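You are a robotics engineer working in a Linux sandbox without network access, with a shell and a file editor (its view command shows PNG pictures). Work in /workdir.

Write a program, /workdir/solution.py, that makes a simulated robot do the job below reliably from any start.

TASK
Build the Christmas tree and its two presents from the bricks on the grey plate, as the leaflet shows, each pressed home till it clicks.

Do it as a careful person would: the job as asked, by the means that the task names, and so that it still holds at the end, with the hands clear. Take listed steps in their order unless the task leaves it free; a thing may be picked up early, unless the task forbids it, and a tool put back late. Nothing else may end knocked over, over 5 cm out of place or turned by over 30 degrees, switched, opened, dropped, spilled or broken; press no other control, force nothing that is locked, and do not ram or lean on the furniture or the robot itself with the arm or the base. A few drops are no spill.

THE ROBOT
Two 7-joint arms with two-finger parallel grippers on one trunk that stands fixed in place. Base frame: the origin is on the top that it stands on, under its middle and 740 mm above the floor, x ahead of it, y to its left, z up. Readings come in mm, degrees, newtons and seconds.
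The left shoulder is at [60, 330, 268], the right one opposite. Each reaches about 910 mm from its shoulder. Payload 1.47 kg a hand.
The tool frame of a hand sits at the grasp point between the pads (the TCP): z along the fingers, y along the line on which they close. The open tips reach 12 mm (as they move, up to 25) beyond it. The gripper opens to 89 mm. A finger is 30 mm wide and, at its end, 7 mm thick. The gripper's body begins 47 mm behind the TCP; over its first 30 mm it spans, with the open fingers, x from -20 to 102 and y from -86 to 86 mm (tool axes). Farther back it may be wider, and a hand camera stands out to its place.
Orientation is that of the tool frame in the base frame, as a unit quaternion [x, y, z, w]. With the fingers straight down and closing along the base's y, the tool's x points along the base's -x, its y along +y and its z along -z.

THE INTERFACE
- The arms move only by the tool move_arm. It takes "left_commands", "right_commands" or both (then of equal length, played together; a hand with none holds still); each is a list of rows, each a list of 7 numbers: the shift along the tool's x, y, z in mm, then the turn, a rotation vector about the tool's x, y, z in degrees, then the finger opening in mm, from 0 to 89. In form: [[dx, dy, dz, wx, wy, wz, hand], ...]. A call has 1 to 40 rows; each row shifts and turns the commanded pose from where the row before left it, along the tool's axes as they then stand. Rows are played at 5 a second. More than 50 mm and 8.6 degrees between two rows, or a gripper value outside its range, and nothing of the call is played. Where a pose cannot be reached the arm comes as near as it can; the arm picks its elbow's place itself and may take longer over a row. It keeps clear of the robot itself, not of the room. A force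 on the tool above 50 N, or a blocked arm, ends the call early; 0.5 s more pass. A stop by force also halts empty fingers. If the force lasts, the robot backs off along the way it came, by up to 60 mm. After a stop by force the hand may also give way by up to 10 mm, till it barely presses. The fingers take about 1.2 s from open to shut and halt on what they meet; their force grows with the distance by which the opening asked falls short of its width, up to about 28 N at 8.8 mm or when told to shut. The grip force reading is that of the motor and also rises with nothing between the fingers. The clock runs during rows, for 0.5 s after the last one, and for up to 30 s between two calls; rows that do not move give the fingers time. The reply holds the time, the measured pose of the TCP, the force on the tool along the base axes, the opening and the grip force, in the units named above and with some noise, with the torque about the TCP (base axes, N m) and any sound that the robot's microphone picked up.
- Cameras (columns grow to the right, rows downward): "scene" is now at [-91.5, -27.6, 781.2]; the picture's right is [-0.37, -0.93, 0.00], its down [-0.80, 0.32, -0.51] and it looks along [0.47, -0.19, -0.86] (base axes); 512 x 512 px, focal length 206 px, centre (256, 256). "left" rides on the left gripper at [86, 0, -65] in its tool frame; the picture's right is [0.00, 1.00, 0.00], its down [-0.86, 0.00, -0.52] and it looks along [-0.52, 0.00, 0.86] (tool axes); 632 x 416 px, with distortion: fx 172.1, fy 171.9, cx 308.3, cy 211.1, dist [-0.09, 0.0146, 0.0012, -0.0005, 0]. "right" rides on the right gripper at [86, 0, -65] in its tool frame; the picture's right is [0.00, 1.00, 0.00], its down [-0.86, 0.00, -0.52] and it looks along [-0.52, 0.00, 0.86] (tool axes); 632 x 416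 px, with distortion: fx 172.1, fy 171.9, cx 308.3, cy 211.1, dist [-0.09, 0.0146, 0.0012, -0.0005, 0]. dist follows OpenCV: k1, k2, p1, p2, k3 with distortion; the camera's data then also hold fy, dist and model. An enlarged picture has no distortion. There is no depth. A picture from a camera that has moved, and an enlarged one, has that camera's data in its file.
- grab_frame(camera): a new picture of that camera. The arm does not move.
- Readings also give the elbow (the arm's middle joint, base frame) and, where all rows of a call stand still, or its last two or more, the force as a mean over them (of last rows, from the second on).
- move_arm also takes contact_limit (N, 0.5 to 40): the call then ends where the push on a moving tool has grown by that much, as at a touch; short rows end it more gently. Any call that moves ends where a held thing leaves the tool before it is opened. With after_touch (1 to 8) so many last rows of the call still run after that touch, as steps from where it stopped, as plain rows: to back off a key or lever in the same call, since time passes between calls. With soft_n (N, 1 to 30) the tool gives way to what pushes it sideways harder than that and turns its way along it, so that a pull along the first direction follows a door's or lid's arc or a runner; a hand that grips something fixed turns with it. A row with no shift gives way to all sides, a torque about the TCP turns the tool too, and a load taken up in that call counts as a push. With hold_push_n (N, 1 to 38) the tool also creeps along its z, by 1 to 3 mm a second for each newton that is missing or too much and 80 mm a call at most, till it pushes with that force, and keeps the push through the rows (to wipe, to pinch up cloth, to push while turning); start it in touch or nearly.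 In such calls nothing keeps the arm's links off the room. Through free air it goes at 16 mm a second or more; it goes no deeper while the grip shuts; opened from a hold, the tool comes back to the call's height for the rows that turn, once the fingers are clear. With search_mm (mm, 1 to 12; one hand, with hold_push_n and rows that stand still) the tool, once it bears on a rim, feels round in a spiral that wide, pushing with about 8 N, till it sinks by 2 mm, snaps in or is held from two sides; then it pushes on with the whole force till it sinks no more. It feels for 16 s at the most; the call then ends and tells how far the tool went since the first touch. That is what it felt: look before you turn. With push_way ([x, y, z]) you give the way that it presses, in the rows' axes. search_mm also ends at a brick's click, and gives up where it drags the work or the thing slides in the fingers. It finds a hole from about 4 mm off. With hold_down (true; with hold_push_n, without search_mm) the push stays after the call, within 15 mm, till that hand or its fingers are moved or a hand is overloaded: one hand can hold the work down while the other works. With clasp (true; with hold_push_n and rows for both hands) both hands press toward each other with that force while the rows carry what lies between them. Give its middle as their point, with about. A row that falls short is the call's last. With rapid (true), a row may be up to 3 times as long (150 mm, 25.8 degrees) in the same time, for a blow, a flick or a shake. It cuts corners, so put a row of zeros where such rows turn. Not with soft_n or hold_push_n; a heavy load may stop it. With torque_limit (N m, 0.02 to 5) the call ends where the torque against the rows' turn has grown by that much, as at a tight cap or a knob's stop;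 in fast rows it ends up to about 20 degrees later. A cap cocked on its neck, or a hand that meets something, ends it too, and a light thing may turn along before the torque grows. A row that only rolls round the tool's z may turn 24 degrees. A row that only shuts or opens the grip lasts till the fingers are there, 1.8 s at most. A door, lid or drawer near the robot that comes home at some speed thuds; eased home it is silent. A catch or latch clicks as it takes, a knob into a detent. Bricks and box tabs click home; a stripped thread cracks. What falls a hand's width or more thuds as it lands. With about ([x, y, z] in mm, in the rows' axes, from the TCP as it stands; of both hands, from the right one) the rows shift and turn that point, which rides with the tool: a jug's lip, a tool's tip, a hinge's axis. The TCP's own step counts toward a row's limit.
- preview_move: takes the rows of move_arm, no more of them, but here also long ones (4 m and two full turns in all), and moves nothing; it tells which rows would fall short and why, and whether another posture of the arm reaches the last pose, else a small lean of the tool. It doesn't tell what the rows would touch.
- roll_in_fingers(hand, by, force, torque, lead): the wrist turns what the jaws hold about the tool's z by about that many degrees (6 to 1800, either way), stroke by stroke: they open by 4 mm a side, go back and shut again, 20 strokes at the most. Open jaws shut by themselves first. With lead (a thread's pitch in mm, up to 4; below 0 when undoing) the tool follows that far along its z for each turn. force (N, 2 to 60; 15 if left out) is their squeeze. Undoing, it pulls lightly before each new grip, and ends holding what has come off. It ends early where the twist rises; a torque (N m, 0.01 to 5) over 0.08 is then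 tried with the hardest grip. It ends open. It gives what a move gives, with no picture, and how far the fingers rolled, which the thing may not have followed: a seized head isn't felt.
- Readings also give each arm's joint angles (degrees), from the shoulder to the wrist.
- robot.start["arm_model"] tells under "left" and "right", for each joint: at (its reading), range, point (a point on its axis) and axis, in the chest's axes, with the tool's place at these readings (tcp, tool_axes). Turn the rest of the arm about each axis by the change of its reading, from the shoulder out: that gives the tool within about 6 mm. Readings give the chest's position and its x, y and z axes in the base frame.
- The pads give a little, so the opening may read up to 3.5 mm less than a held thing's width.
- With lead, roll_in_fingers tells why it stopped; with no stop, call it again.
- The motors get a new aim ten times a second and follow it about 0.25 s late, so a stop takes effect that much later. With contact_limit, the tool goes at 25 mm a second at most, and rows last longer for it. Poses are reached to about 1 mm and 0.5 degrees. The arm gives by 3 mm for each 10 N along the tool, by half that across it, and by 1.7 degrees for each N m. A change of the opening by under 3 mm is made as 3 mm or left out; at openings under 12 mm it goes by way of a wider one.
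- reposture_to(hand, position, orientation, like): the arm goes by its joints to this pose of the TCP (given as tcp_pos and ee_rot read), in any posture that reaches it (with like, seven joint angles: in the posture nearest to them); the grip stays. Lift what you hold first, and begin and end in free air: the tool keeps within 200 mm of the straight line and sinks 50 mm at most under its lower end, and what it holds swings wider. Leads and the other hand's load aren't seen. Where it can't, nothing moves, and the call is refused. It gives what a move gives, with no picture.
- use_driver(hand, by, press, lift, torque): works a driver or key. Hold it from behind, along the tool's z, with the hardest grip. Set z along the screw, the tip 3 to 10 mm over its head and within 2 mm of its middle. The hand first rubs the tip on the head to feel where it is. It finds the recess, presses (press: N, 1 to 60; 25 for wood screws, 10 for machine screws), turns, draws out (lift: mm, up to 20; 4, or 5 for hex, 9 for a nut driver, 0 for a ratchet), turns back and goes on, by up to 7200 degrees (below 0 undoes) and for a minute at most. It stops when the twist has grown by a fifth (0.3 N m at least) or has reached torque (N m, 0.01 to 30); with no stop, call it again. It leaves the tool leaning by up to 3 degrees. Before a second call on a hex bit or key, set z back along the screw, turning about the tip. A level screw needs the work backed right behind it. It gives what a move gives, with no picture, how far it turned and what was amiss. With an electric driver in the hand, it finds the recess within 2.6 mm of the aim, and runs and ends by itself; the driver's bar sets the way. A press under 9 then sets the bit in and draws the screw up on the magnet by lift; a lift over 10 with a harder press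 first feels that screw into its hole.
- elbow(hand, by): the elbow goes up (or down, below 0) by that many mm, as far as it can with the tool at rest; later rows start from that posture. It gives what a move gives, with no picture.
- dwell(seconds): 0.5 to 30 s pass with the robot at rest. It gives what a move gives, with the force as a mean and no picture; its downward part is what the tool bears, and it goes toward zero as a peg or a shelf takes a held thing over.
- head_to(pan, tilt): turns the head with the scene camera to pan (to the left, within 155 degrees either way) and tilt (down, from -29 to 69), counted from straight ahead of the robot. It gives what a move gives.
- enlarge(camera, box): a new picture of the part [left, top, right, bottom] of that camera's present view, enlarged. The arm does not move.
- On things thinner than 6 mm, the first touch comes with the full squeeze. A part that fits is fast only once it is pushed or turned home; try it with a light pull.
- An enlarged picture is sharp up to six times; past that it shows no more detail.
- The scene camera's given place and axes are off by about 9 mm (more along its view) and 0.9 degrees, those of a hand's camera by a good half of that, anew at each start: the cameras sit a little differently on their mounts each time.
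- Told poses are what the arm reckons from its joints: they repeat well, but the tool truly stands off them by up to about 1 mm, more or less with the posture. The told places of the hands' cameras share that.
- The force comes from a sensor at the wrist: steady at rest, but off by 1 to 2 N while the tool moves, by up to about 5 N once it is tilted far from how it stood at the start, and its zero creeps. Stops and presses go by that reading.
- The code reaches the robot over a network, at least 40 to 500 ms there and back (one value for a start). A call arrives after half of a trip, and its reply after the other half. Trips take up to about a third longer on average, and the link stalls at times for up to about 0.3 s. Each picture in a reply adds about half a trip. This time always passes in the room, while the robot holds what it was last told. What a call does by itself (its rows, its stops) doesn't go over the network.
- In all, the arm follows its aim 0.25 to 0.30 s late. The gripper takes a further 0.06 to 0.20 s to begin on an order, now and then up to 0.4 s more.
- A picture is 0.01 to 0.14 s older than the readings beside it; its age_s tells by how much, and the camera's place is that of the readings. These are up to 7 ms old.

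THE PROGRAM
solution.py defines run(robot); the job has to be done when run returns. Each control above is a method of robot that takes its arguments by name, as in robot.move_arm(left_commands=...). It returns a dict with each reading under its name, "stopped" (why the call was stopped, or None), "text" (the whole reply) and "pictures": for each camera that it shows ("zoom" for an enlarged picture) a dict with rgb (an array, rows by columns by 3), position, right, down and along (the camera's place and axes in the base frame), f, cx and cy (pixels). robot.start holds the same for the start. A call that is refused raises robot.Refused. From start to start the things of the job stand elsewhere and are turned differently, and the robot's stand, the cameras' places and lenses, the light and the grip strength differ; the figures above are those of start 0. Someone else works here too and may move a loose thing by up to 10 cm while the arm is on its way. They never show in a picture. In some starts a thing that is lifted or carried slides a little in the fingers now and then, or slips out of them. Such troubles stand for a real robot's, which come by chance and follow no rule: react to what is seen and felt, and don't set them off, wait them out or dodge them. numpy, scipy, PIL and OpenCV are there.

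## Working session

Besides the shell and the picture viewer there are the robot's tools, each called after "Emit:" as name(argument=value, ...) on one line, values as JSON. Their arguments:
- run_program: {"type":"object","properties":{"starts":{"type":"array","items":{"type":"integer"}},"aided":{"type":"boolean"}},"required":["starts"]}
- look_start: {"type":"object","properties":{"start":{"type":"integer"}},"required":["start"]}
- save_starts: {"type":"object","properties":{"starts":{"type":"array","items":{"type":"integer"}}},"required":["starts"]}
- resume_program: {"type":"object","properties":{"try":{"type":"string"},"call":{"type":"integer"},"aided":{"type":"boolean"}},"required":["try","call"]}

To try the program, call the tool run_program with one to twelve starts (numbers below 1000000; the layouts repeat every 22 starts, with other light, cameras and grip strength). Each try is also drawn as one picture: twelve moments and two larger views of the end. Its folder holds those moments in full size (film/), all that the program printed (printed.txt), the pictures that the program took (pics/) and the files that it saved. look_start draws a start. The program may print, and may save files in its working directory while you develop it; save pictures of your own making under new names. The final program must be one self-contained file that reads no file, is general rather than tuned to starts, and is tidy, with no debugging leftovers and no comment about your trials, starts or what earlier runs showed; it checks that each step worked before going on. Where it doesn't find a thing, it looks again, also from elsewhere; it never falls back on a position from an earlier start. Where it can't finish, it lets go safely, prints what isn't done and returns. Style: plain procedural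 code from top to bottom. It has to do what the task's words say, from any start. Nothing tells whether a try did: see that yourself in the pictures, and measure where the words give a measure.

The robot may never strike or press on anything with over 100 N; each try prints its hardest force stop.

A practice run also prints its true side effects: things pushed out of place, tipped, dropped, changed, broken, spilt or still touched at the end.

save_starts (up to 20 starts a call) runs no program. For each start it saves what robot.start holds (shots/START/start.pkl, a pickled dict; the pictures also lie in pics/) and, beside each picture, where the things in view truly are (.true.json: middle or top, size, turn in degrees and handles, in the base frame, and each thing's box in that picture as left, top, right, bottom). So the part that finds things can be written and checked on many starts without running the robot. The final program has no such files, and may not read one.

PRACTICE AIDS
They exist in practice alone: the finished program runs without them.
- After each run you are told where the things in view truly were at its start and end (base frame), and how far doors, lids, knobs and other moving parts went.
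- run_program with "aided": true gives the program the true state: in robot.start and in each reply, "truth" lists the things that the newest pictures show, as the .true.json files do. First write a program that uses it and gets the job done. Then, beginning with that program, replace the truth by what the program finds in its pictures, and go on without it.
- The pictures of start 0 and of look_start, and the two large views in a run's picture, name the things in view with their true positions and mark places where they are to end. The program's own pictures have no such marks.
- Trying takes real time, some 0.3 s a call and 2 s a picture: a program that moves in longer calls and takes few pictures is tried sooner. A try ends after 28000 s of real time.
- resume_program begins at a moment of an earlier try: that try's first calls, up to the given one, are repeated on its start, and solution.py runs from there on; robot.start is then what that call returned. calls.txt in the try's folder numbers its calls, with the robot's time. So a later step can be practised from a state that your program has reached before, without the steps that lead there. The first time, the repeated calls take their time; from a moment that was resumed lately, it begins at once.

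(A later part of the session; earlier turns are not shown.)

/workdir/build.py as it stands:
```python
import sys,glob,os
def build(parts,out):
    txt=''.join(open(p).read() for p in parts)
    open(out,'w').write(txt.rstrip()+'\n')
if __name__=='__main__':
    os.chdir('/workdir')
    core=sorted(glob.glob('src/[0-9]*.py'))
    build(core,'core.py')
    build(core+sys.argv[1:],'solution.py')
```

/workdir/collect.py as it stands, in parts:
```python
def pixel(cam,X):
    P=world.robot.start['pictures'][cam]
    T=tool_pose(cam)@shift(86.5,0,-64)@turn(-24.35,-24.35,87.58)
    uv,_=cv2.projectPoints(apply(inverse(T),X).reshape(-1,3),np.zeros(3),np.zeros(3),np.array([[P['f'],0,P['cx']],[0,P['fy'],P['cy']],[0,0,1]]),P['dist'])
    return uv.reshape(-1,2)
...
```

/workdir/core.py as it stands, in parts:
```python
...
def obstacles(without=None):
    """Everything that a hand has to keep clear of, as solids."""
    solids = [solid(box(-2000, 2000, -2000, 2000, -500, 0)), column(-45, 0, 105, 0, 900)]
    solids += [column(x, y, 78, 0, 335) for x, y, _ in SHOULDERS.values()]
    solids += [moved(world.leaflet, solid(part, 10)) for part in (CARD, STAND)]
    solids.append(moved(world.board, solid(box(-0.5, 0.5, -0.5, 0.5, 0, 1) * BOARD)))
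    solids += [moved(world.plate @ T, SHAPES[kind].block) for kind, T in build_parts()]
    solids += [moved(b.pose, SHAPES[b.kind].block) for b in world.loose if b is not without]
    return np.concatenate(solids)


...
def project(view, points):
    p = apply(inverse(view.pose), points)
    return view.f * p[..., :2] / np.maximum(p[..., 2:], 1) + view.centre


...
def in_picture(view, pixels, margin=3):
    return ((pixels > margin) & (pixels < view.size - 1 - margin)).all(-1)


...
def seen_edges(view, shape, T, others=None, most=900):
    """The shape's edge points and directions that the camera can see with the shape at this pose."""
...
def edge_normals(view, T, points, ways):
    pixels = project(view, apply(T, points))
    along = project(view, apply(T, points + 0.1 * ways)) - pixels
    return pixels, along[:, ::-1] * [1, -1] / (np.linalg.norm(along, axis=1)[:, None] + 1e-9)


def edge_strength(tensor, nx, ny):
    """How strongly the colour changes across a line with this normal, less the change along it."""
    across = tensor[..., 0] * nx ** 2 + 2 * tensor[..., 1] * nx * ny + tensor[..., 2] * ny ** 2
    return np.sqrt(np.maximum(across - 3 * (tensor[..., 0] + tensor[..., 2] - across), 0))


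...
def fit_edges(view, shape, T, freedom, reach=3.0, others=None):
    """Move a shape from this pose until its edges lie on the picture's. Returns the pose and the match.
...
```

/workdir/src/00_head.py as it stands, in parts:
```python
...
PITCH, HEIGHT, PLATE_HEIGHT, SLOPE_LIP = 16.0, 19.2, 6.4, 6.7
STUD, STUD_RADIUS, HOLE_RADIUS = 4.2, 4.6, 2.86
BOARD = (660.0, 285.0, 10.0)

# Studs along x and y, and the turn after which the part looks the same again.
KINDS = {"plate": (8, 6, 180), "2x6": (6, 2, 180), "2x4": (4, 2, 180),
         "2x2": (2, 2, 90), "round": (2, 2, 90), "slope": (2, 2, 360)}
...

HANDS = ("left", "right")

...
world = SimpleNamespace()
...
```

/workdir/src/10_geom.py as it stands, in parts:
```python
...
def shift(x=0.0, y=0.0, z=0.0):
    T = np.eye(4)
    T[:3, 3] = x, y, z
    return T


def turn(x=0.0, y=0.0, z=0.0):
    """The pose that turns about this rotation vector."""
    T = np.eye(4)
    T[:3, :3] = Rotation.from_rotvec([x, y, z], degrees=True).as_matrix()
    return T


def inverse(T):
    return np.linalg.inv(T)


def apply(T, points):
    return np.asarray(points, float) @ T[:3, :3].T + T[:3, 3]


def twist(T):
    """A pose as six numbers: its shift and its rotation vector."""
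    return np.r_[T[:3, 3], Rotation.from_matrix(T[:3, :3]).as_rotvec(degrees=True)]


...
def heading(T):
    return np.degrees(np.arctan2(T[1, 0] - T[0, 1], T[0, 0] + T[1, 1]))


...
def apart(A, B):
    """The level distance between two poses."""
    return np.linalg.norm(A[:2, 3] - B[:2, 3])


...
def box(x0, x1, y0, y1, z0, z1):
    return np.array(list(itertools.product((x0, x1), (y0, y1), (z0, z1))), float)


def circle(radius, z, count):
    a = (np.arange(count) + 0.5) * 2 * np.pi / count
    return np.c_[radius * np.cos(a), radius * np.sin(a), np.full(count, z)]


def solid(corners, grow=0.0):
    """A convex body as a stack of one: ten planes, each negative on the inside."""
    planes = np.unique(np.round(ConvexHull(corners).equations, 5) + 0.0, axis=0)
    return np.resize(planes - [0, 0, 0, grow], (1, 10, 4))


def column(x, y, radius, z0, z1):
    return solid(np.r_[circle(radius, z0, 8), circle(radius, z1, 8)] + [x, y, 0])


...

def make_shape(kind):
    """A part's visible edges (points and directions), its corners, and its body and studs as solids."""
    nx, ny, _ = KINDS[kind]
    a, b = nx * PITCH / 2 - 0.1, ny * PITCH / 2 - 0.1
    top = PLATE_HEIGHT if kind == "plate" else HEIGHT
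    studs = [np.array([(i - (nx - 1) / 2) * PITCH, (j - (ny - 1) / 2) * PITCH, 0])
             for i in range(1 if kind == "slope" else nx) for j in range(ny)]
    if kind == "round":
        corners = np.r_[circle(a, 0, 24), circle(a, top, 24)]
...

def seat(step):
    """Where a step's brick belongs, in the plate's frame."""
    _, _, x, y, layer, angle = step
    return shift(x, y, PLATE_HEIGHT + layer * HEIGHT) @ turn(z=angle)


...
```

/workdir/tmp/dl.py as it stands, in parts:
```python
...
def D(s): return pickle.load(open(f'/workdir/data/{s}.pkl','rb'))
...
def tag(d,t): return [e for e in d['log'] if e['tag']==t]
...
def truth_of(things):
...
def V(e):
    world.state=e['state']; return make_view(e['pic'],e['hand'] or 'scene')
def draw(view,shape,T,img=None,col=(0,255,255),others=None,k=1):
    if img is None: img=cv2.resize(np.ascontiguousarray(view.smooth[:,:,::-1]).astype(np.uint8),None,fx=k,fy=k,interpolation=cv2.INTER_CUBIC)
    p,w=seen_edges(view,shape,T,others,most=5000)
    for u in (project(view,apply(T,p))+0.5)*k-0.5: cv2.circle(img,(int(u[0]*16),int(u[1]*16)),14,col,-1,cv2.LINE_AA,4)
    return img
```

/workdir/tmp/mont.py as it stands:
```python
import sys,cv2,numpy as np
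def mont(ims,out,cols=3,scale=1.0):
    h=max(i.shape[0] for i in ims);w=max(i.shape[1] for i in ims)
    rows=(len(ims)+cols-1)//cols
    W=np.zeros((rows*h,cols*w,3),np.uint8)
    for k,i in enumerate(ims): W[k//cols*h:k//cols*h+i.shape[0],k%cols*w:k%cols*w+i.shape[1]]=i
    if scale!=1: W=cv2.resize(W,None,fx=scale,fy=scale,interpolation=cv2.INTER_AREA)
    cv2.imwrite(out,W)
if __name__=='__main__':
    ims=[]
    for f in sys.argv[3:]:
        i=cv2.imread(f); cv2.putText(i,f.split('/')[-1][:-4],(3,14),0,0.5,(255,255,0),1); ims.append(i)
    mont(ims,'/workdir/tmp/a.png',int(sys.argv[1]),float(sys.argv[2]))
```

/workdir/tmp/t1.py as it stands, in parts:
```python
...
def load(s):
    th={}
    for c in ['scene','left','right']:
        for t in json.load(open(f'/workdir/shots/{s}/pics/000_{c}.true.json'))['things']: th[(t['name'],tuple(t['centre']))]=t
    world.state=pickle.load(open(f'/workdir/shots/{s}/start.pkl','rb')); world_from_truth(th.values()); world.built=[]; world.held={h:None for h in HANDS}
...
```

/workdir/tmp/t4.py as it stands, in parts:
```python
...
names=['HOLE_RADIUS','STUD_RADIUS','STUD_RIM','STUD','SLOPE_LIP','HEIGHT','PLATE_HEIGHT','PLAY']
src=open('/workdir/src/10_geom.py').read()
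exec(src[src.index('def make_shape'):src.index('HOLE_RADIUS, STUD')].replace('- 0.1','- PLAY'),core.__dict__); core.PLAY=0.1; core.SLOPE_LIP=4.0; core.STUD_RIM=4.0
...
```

View /workdir/tmp/a.png

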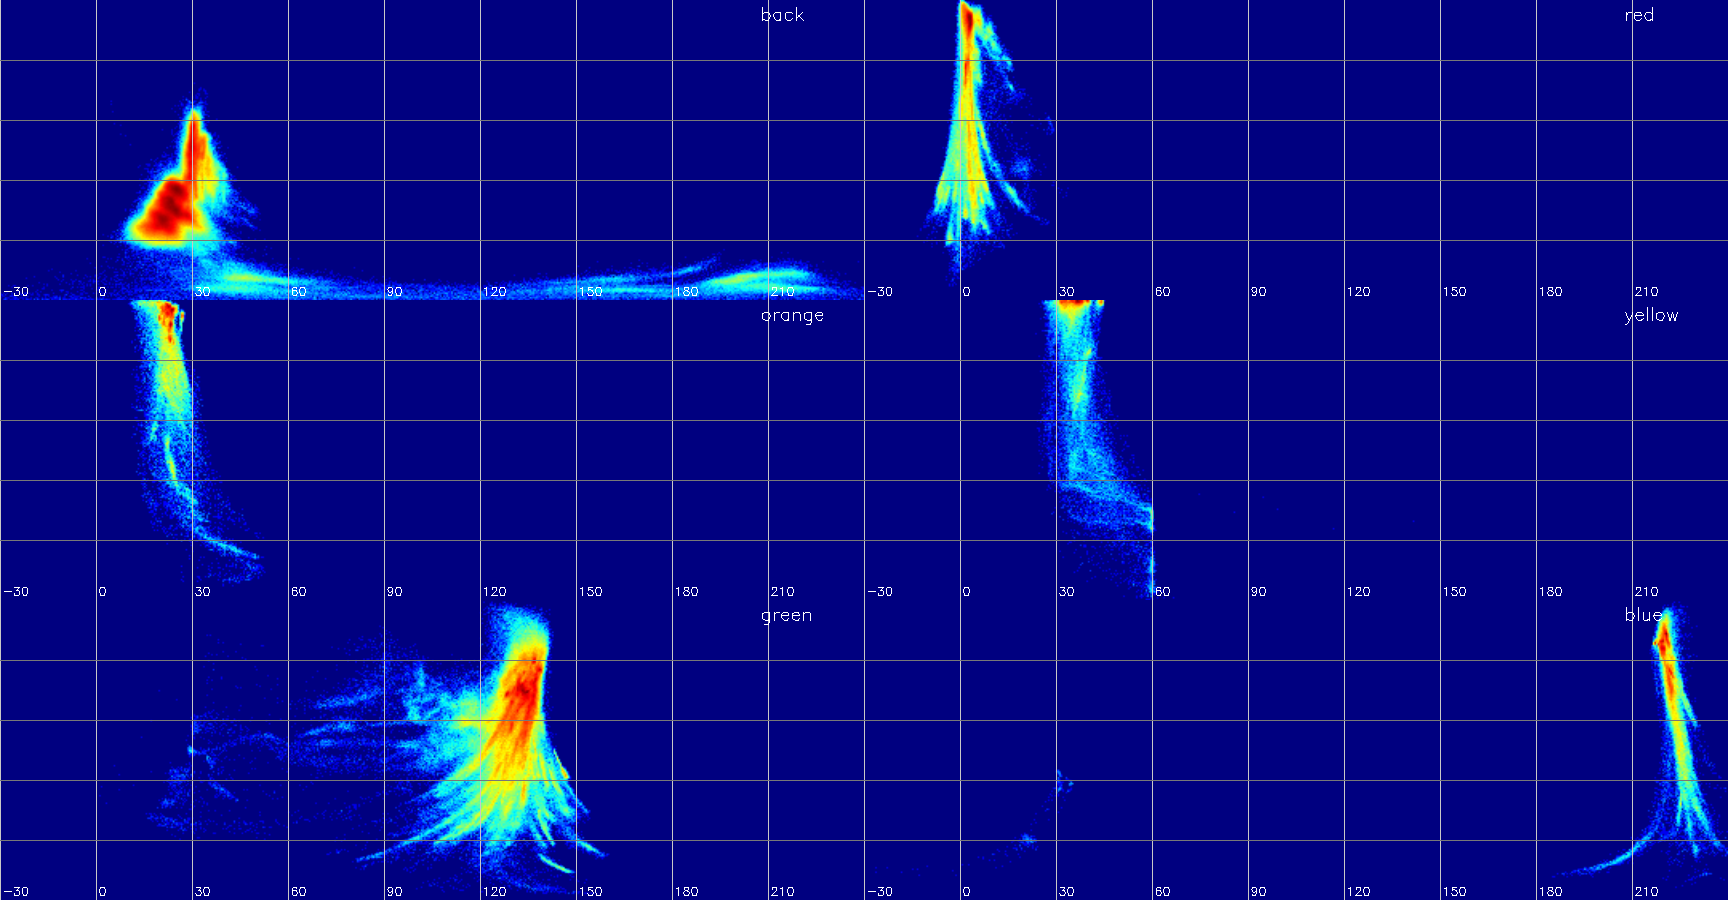

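```bash
cd /workdir && python3 - <<'E'
s=open('src/10_geom.py').read()
a=s.index('def make_shape'); b=s.index('def seat(')
s=s[:a]+'''def outline(corners):
    return list(zip(corners, np.roll(corners, -1, 0)))


def make_shape(lines, loops, solids, spacing=2):
    """A thing as points on its edges, the edges' directions there, and solids that hide them."""
    points = list(loops)
    ways = [np.roll(loop, -1, 0) - np.roll(loop, 1, 0) for loop in loops]
    for p, q in lines:
        count = max(2, round(np.linalg.norm(q - p) / spacing))
        points.append(p + (q - p) * np.linspace(0, 1, count + 2)[1:-1, None])
        ways.append(np.tile(q - p, (count, 1)))
    ways = np.concatenate(ways)
    return SimpleNamespace(points=np.concatenate(points), ways=ways / np.linalg.norm(ways, axis=1)[:, None],
                           solids=np.concatenate(solids))


def part_shape(kind):
    """The shape of a brick or of the plate, with its outermost corners and the block that it fills."""
    nx, ny, _ = KINDS[kind]
    a, b = nx * PITCH / 2 - 0.13, ny * PITCH / 2 - 0.13
    top = PLATE_HEIGHT if kind == "plate" else HEIGHT
    studs = [np.array([(i - (nx - 1) / 2) * PITCH, (j - (ny - 1) / 2) * PITCH, 0])
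             for i in range(1 if kind == "slope" else nx) for j in range(ny)]
    loops = [circle(radius, top + STUD, count) + stud
             for stud in studs for radius, count in ((HOLE_RADIUS, 12), (STUD_RADIUS, 8))]
    if kind == "round":
        corners = np.r_[circle(a, 0, 24), circle(a, top, 24)]
        body, lines = column(0, 0, a, 0, top), []
        loops += [circle(a, 0, 48), circle(a, top, 48)]
    else:
        profile = [(-a, 0), (a, 0), (a, top), (-a, top)]
        if kind == "slope":
            profile[2:3] = [(a, SLOPE_LIP), (0, top)]
        near, far = (np.array([(x, y, z) for x, z in profile]) for y in (-b, b))
        corners = np.r_[near, far]
        body, lines = solid(corners), [*zip(near, far), *outline(near), *outline(far)]
    if kind == "plate":  # its foot is lost in its own shadow
        lines = [(p, q) for p, q in lines if p[2] and q[2]]
    shape = make_shape(lines, loops, [body] + [column(x, y, STUD_RADIUS, top - 2, top + STUD) for x, y, _ in studs])
    corners = np.concatenate([corners] + [circle(STUD_RADIUS, top + STUD, 6) + stud for stud in studs])
    shape.corners = corners[ConvexHull(corners).vertices]
    shape.half, shape.block = np.array([a, b]), solid(box(-a, a, -b, b, 0, top + STUD))
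    return shape


def rectangle(a, b, z):
    return np.array([(-a, -b, z), (a, -b, z), (a, b, z), (-a, b, z)], float)


SHAPES = {kind: part_shape(kind) for kind in KINDS}

# The board is seen by the dark mat inside its rim.
BOARD_SOLID = solid(box(-BOARD[0], BOARD[0], -BOARD[1], BOARD[1], 0, BOARD[2]))
SHAPES["board"] = make_shape(outline(rectangle(BOARD[0] - RIM, BOARD[1] - RIM, BOARD[2])), [], [BOARD_SOLID], 10)

# The leaflet is a leaning card, with a foot and a stand behind it. Its y points away from the reader.
CARD = np.array([(-210, -95, 2), (210, -95, 2), (210, 47, 264), (-210, 47, 264)], float)
FOOT = rectangle(200, 96, 2)
STAND = np.array([(x, y, z) for x in (-150, 150) for y, z in ((-90, 0), (96, 0), (20, 210))], float)
LEAFLET_PARTS = [np.r_[CARD, CARD + [0, 3, -1.5]], np.r_[FOOT, FOOT - [0, 0, 2]], STAND]
SHAPES["leaflet"] = make_shape(outline(CARD) + outline(FOOT)[1:], [], [solid(part) for part in LEAFLET_PARTS], 10)


'''+s[b:]
open('src/10_geom.py','w').write(s)
s=open('src/00_head.py').read()
s=s.replace("BOARD = (660.0, 285.0, 10.0)\n","BOARD, RIM = (330.0, 142.5, 10.0), 6.0  # half its length and width, and its height\n")
open('src/00_head.py','w').write(s)
s=open('src/20_arm.py').read()
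s=s.replace("for part in (CARD, STAND)]","for part in LEAFLET_PARTS]").replace("solid(box(-0.5, 0.5, -0.5, 0.5, 0, 1) * BOARD)","BOARD_SOLID")
open('src/20_arm.py','w').write(s)
E
cat > src/42_search.py <<'E'
# ---------------------------------------------------------------- searching a picture

def colour_masks(view):
    """The pixels of each of the bricks' colours, and the grey ones."""
    hue, saturation, value = cv2.split(cv2.cvtColor(view.smooth / 255, cv2.COLOR_RGB2HSV))
    masks = {colour: ((hue - first) % 360 < last - first) & (saturation > least) & (value > 0.1)
             for colour, (first, last, least) in COLOURS.items()}
    masks["grey"] = (saturation < 0.17) & (value > 0.25)
    masks["dark"] = value < np.percentile(value, 50)
    return masks


def evidence(view, spread):
    """For eight directions: how clearly an edge of that direction passes within spread pixels of each pixel."""
    kernel = cv2.getStructuringElement(cv2.MORPH_ELLIPSE, (2 * round(spread) + 1,) * 2)
    maps = []
    for angle in np.arange(8) * np.pi / 8:
        strength = edge_strength(view.tensor, float(np.cos(angle)), float(np.sin(angle))) ** 2
        maps.append(cv2.GaussianBlur(cv2.dilate(strength / (strength + 5.0 ** 2), kernel), (0, 0), spread / 2))
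    return np.stack(maps)


def search(view, shape, poses, offsets, maps, mask):
    """For each pose, the offset at which the shape best matches the edges and the mask. Best first."""
    def lookup(points):
        pixels = project(view, apply(T, points) + offsets[:, None])
        x, y = np.clip(pixels + 0.5, 0, view.size - 1).astype(int).transpose(2, 0, 1)
        return y, x

    found = []
    for T in poses:
        points, ways = seen_edges(view, shape, T, most=150)
        if len(points) < 20:
            continue
        normals = edge_normals(view, T, points, ways)[1]
        sector = np.round(np.arctan2(normals[:, 1], normals[:, 0]) * 8 / np.pi).astype(int) % 8
        inner = 0.8 * points[::3] + 0.2 * points.mean(0)
        scores = maps[(sector, *lookup(points))].mean(1) + 0.5 * mask[lookup(inner)].mean(1)
        found.append((scores.max(), shift(*offsets[scores.argmax()]) @ T))
    return sorted(found, key=lambda item: -item[0])


def grid(half_x, half_y, step):
    x, y = (np.arange(-(half // step), half // step + 1) * step for half in (half_x, half_y))
    return np.array(list(itertools.product(x, y, [0])), float)


E
python3 - <<'E'
s=open('/workdir/src/00_head.py').read()
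s=s.replace('HANDS = (','''# The range of hues and the least saturation of each colour.
COLOURS = {"red": (-20, 11, 0.42), "orange": (11, 29.5, 0.74), "yellow": (29.5, 60, 0.76),
           "green": (80, 165, 0.27), "blue": (205, 250, 0.4)}

HANDS = (''')
open('/workdir/src/00_head.py','w').write(s)
E
python3 build.py; cd tmp; python3 - <<'E'
from dl import *
import core
cal=pickle.load(open('/workdir/data/cal.pkl','rb'))
ims=[]
for s in (2,3,7,8,12,13):
    d=D(s); w=truth_of(d['truth'])
    e=tag(d,'half')[0]; world.correction[e['hand']]=cal[s][0]; v=V(e)
    ims.append(draw(v,SHAPES['board'],w.board))
    # rim profile
    for e in tag(d,'half'):
        v=V(e); out=[]
        for name,pts,way,nrm in (('y+',np.c_[np.linspace(-300,300,200),np.full(200,142.5),np.full(200,10)],[1,0,0],[0,1,0]),('y-',np.c_[np.linspace(-300,300,200),np.full(200,-142.5),np.full(200,10)],[1,0,0],[0,-1,0]),('x+',np.c_[np.full(200,330),np.linspace(-120,120,200),np.full(200,10)],[0,1,0],[1,0,0]),('x-',np.c_[np.full(200,-330),np.linspace(-120,120,200),np.full(200,10)],[0,1,0],[-1,0,0])):
            ks=np.arange(-16,10,0.25); P=project(v,apply(w.board,pts[:,None]+ks[:,None]*np.array(nrm))).astype(np.float32)
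            ok=in_picture(v,P).all(1)
            if ok.sum()<20: continue
            prof=cv2.remap(v.smooth[...,0],P[ok,:,0],P[ok,:,1],1); g=np.diff(prof,axis=1)
            out.append((name,float(np.median(ks[g.argmax(1)]+.125)),float(np.median(ks[g.argmin(1)]+.125))))
        print(s,out)
mont(ims,'a.png',3,1)
E
```

```text
2 [('y+', -5.875, -0.375), ('y-', -5.875, -0.625), ('x-', -4.125, 0.875)]
2 [('y+', -4.875, 0.125), ('y-', -7.375, -1.625), ('x+', -8.125, -3.875)]
3 [('y+', -4.625, 0.375), ('y-', -7.5, -2.125), ('x-', -6.625, -1.875)]
3 [('y+', -4.375, 1.0), ('y-', -7.375, -1.875), ('x+', -5.375, -0.875)]
7 [('y+', -7.375, -1.875), ('y-', -5.375, 0.125), ('x-', -6.875, -1.625)]
7 [('y+', -4.375, 1.375), ('y-', -7.875, -2.125), ('x+', -6.625, -1.625)]
8 [('y+', -2.625, 1.375), ('y-', -7.875, -2.125), ('x-', -6.875, -1.875)]
8 [('y+', -3.125, 2.625), ('y-', -7.875, -2.125), ('x+', -3.375, 1.375)]
12 [('y+', -7.375, -1.875), ('y-', -5.375, 0.375), ('x-', -6.875, -1.875)]
12 [('y+', -6.875, -1.375), ('y-', -5.875, -0.875), ('x+', -7.875, -3.125)]
13 [('y+', -5.125, 0.125), ('y-', -6.375, -0.625), ('x-', -4.625, 0.125)]
13 [('y+', -4.625, 0.625), ('y-', -6.875, -1.125), ('x+', -5.875, -1.375)]
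```

View /workdir/tmp/a.png

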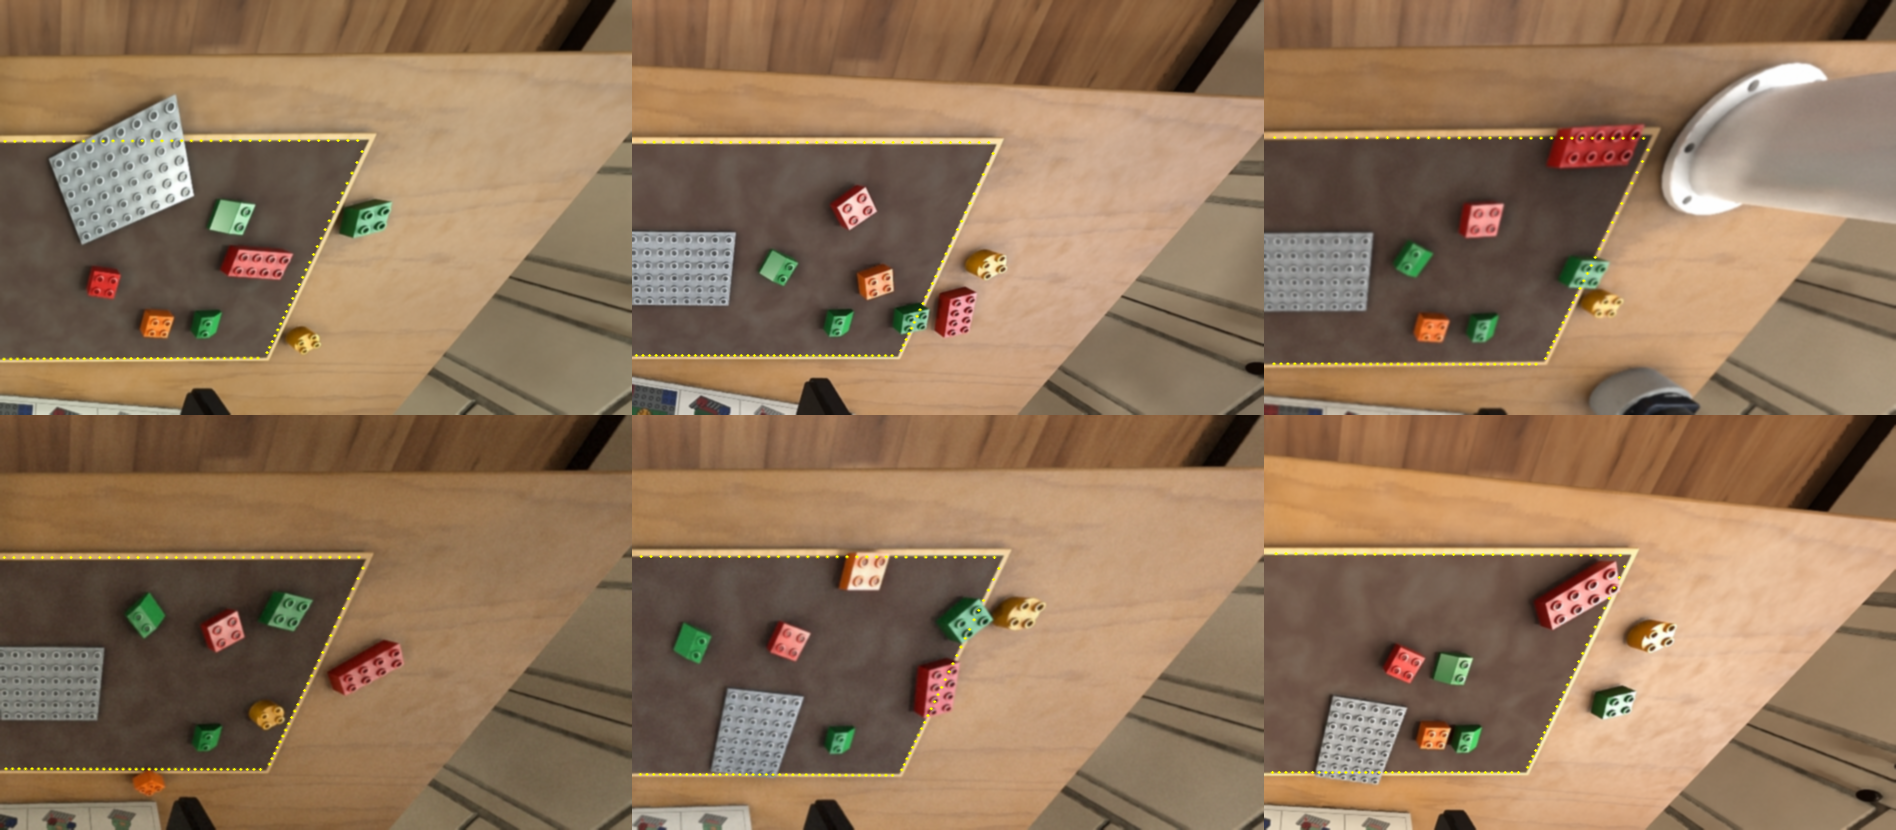

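```bash
cd /workdir/tmp && cat > t6.py <<'E'
from dl import *
import time
def best_fit(view,shape,found,freedom,reach,count):
    fits=[fit_edges(view,shape,T,freedom,reach) for _,T in found[:count]]
    return sorted(fits,key=lambda f:-f[1])
ims=[]
for s in map(int,sys.argv[1:]):
    d=D(s); w=truth_of(d['truth']); v=V(tag(d,'scene_up')[0]); t=time.time()
    masks=colour_masks(v); maps=evidence(v,2)
    poses=[shift(500)@shift(*p)@turn(z=a) for p in grid(160,320,160) for a in range(0,180,3)]
    hue,sat,val=cv2.split(cv2.cvtColor(v.smooth/255,cv2.COLOR_RGB2HSV))
    f=search(v,SHAPES['board'],poses,grid(80,80,13),maps,(sat<0.45)&(val<0.55))
    far=next(x for x in f if apart(x[1],f[0][1])>60)
    B,m=best_fit(v,SHAPES['board'],f,[30,30,10,1,1,5],15,3)[0]
    print(s,'board',round(f[0][0],2),round(far[0],2),round(m,2),twist(inverse(w.board)@B)[:3],round((heading(inverse(w.board)@B)+90)%180-90,1),round(time.time()-t,1),end=' ')
    B=shift(*B[:2,3])@turn(z=heading(B))
    poses=[B@turn(z=side)@shift(0,330)@shift(*p)@turn(z=a) for side in (0,180) for p in grid(240,0,120) for a in range(-30,31,3)]
    f=search(v,SHAPES['leaflet'],poses,grid(100,100,10),maps,(sat<0.3)&(val>0.25))
    far=next(x for x in f if apart(x[1],f[0][1])>60)
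    L,m=best_fit(v,SHAPES['leaflet'],f,[30,30,10,1,1,5],12,3)[0]
    print('leaflet',round(f[0][0],2),round(far[0],2),round(m,2),twist(inverse(w.leaflet)@L),round(time.time()-t,1))
    i=draw(v,SHAPES['board'],B); ims.append(draw(v,SHAPES['leaflet'],L,i,(0,0,255))[110:430,60:450])
mont(ims,'a.png',5,1)
E
python3 t6.py $(seq 0 21)
```

```text
0 board 1.42 1.21 0.92 [  4.54 -15.02 -16.96] 0.6 1.5 leaflet 1.44 1.3 0.8 [-27.6  -11.63   7.49  -1.21   1.26   0.3 ] 2.2
1 board 1.45 1.06 0.92 [  0.88   2.84 -13.5 ] -0.4 1.7 leaflet 1.42 1.25 0.83 [-20.41   4.74  20.15   0.09   0.34   0.56] 2.4
2 board 1.42 1.12 0.85 [-12.87 -21.62  -0.6 ] 0.9 1.6 leaflet 1.42 1.38 0.79 [  6.04 -22.43  20.43  -0.97   0.04   1.66] 2.4
3 board 1.43 1.08 0.95 [-23.61   7.63  12.24] -0.7 1.6 leaflet 1.4 1.2 0.68 [-9.22  8.58 18.92 -0.22  0.68 -0.47] 2.3
4 board 1.44 1.1 0.93 [-16.92   0.45 -10.8 ] -0.4 1.6 leaflet 1.43 1.29 0.82 [-32.9    6.49   9.46  -0.72   1.13  -0.07] 2.3
5 board 1.27 1.03 0.82 [ 11.71 -14.24  -3.13] -0.5 1.8 leaflet 1.38 1.19 0.76 [ -2.87 -12.62  14.11   0.15   0.47  -0.53] 2.5
6 board 1.43 1.08 0.87 [-12.45   2.27  -9.36] -0.3 1.6 leaflet 1.41 1.34 0.75 [15.39  6.88 14.88 -1.38 -1.32 -0.82] 2.3
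7 board 1.44 1.13 0.89 [25.16  0.66  4.49] 0.4 1.5 leaflet 1.4 1.23 0.84 [ 2.44  2.09 24.01 -1.1   0.42  1.52] 2.3
8 board 1.43 1.14 0.91 [ -2.69  -7.02 -20.53] -0.1 1.7 leaflet 1.37 1.17 0.87 [14.37 -9.88  7.64 -1.45 -1.1  -0.24] 2.4
9 board 1.44 1.12 0.85 [ 6.19 -6.72 -6.19] -0.3 1.6 leaflet 1.39 1.3 0.75 [-15.55  -2.88  26.17  -0.28  -0.04   0.76] 2.3
10 board 1.41 1.02 0.96 [  5.03 -15.71 -25.72] -0.1 1.6 leaflet 1.35 1.27 0.84 [-18.53 -17.84   0.87  -1.48   1.1    0.05] 2.4
11 board 1.44 1.14 0.92 [ 3.81  8.7  -8.07] -0.2 1.7 leaflet 1.41 1.31 0.84 [-17.24   7.67  23.67  -0.9    0.7    0.24] 2.4
12 board 1.47 1.2 0.87 [32.52 -1.93 -5.41] 0.3 1.7 leaflet 1.43 1.13 0.79 [35.5   7.19 13.35 -2.54 -0.34  1.11] 2.4
13 board 1.41 1.04 0.89 [-11.29   0.99   3.97] 0.6 1.7 leaflet 1.32 1.27 0.71 [-17.41   5.3    6.21  -1.2    0.78   1.68] 2.4
14 board 1.46 1.05 0.95 [ -2.29 -12.44  -5.58] -0.2 1.6 leaflet 1.36 1.05 0.76 [-4.   -6.18 12.03 -2.12  0.37 -0.58] 2.4
15 board 1.47 1.16 0.96 [ 15.93 -18.13 -16.29] -0.1 1.6 leaflet 1.42 1.21 0.81 [ 31.76 -23.2   15.37  -1.5   -1.22  -0.35] 2.4
16 board 1.45 1.01 0.89 [  0.63 -14.19   3.32] 0.6 1.7 leaflet 1.43 1.01 0.81 [ 1.33 -9.14 11.88 -2.95  0.19  0.79] 2.4
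17 board 1.45 1.04 0.95 [-10.9    5.95 -20.49] -0.0 1.7 leaflet 1.42 1.24 0.88 [-29.23   0.92   5.38  -0.6    1.56   0.84] 2.4
18 board 1.42 1.14 0.84 [12.18 -3.31 -3.58] -0.3 1.7 leaflet 1.45 1.37 0.84 [-10.93  -2.57  22.48  -1.04  -0.96   0.92] 2.4
19 board 1.48 1.11 0.99 [-6.09 -5.34  3.14] -0.2 1.7 leaflet 1.42 1.14 0.74 [ 3.45  0.39 16.93 -0.2   1.1  -0.52] 2.6
20 board 1.43 1.13 0.9 [  6.36  13.45 -10.09] -0.6 1.7 leaflet 1.37 1.3 0.83 [30.36 11.15 20.59 -1.36 -1.1  -0.73] 2.4
21 board 1.47 1.2 0.98 [22.3  -3.08 -3.94] 0.2 1.7 leaflet 1.41 1.28 0.85 [-0.31 -5.24 24.61 -0.97  0.11  0.82] 2.4
```

```bash
cd /workdir/tmp && cat > t7.py <<'E'
from dl import *
ims=[]
for s in (5,13,20,12,3,15):
    d=D(s); w=truth_of(d['truth']); v=V(tag(d,'scene_up_zoom')[0])
    masks=colour_masks(v); maps=evidence(v,3); z=np.zeros(v.size[::-1])
    B=search(v,SHAPES['board'],[w.board],grid(50,50,4),maps,z)[0][1]; B,m=fit_edges(v,SHAPES['board'],B,[30,30,30,1,1,1],10)
    v.pose=w.board@inverse(B)@v.pose
    i=draw(v,SHAPES['board'],w.board,k=2); i=draw(v,SHAPES['leaflet'],w.leaflet,i,(0,0,255),k=2)
    c=(project(v,apply(w.leaflet,[0,0,130]))*2).astype(int); x=np.clip(c[0]-310,0,1024-620); y=np.clip(c[1]-250,0,1024-500)
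    ims.append(i[y:y+500,x:x+620])
mont(ims,'a.png',3,1)
print([t for t in d['truth'] if 'leaf' in t['name']])
E
python3 t7.py
```

```text
[{'name': 'brick tree leaflet', 'centre': [558.0, -104.0, 133.0], 'size': [420.0, 193.0, 265.0], 'yaw': -171.0, 'tilt': 0, 'foot_top_z': [0.0, 265.0]}]
```

View /workdir/tmp/a.png

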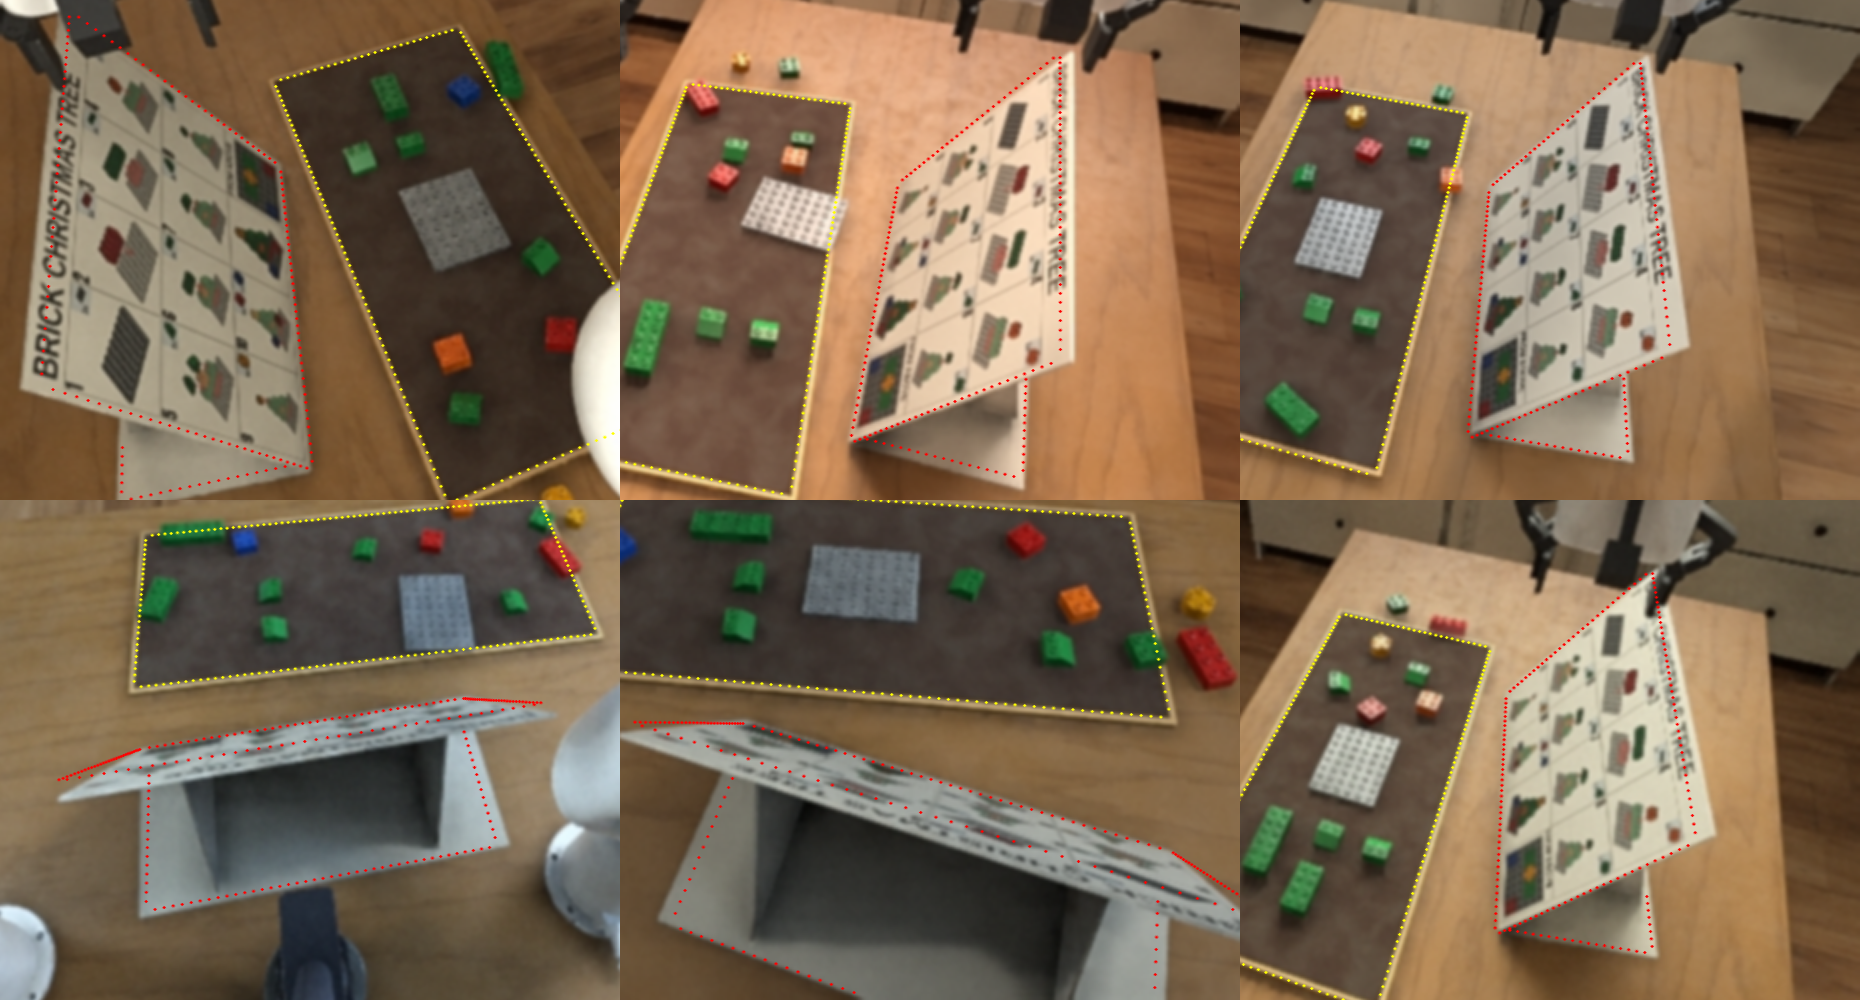

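```bash
cd /workdir/tmp && cat > t7.py <<'E'
from dl import *
vs=[]
for s in range(22):
    d=D(s); w=truth_of(d['truth']); v=V(tag(d,'scene_up_zoom')[0])
    maps=evidence(v,3); z=np.zeros(v.size[::-1])
    B=search(v,SHAPES['board'],[w.board],grid(50,50,4),maps,z)[0][1]; B,m=fit_edges(v,SHAPES['board'],B,[30,30,30,1,1,1],10)
    v.pose=w.board@inverse(B)@v.pose; vs.append((v,w))
for ty in (60,64,68,72):
  for by,bz in ((-96,2),(-92,3)):
    C=np.array([(-210,by,bz),(210,by,bz),(210,ty,264),(-210,ty,264)],float); F=rectangle(210,96,2)
    sh=make_shape(outline(C)+outline(F)[1:],[],[solid(p) for p in (np.r_[C,C+[0,3,-1.5]],np.r_[F,F-[0,0,2]],STAND)],10)
    r=[fit_edges(v,sh,w.leaflet,[10,10,3,.5,.5,2],6) for v,w in vs]
    e=np.array([twist(inverse(w.leaflet)@T) for (v,w),(T,m) in zip(vs,r)])
    print(ty,by,np.mean([m for T,m in r]).round(3),e.mean(0),e.std(0))
E
python3 t7.py
```

```text
60 -96 0.88 [-0.11  0.68  4.22  0.4  -0.16 -0.01] [3.27 2.21 2.44 0.42 0.26 0.39]
60 -92 0.806 [-0.03 -2.15  5.08 -0.17 -0.12  0.  ] [3.21 2.15 2.05 0.38 0.28 0.38]
64 -96 0.831 [-0.24  0.77  3.51  0.97 -0.1  -0.04] [2.96 1.11 1.81 0.48 0.26 0.47]
64 -92 0.785 [-0.04 -3.14  3.08  0.3  -0.07 -0.06] [2.98 1.11 2.12 0.45 0.33 0.5 ]
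68 -96 0.668 [-0.93  0.72  2.55  0.64  0.16  0.13] [3.45 0.92 1.5  0.68 0.42 0.49]
68 -92 0.728 [-0.57 -2.82  1.62  0.76 -0.08  0.15] [3.07 1.62 1.43 0.47 0.24 0.62]
72 -96 0.574 [-0.92  1.18  1.95  0.35  0.23  0.23] [3.59 1.   1.39 0.36 0.55 0.35]
72 -92 0.568 [-1.02 -1.83  1.19  0.45  0.17  0.47] [3.48 2.08 2.04 0.51 0.38 0.53]
```

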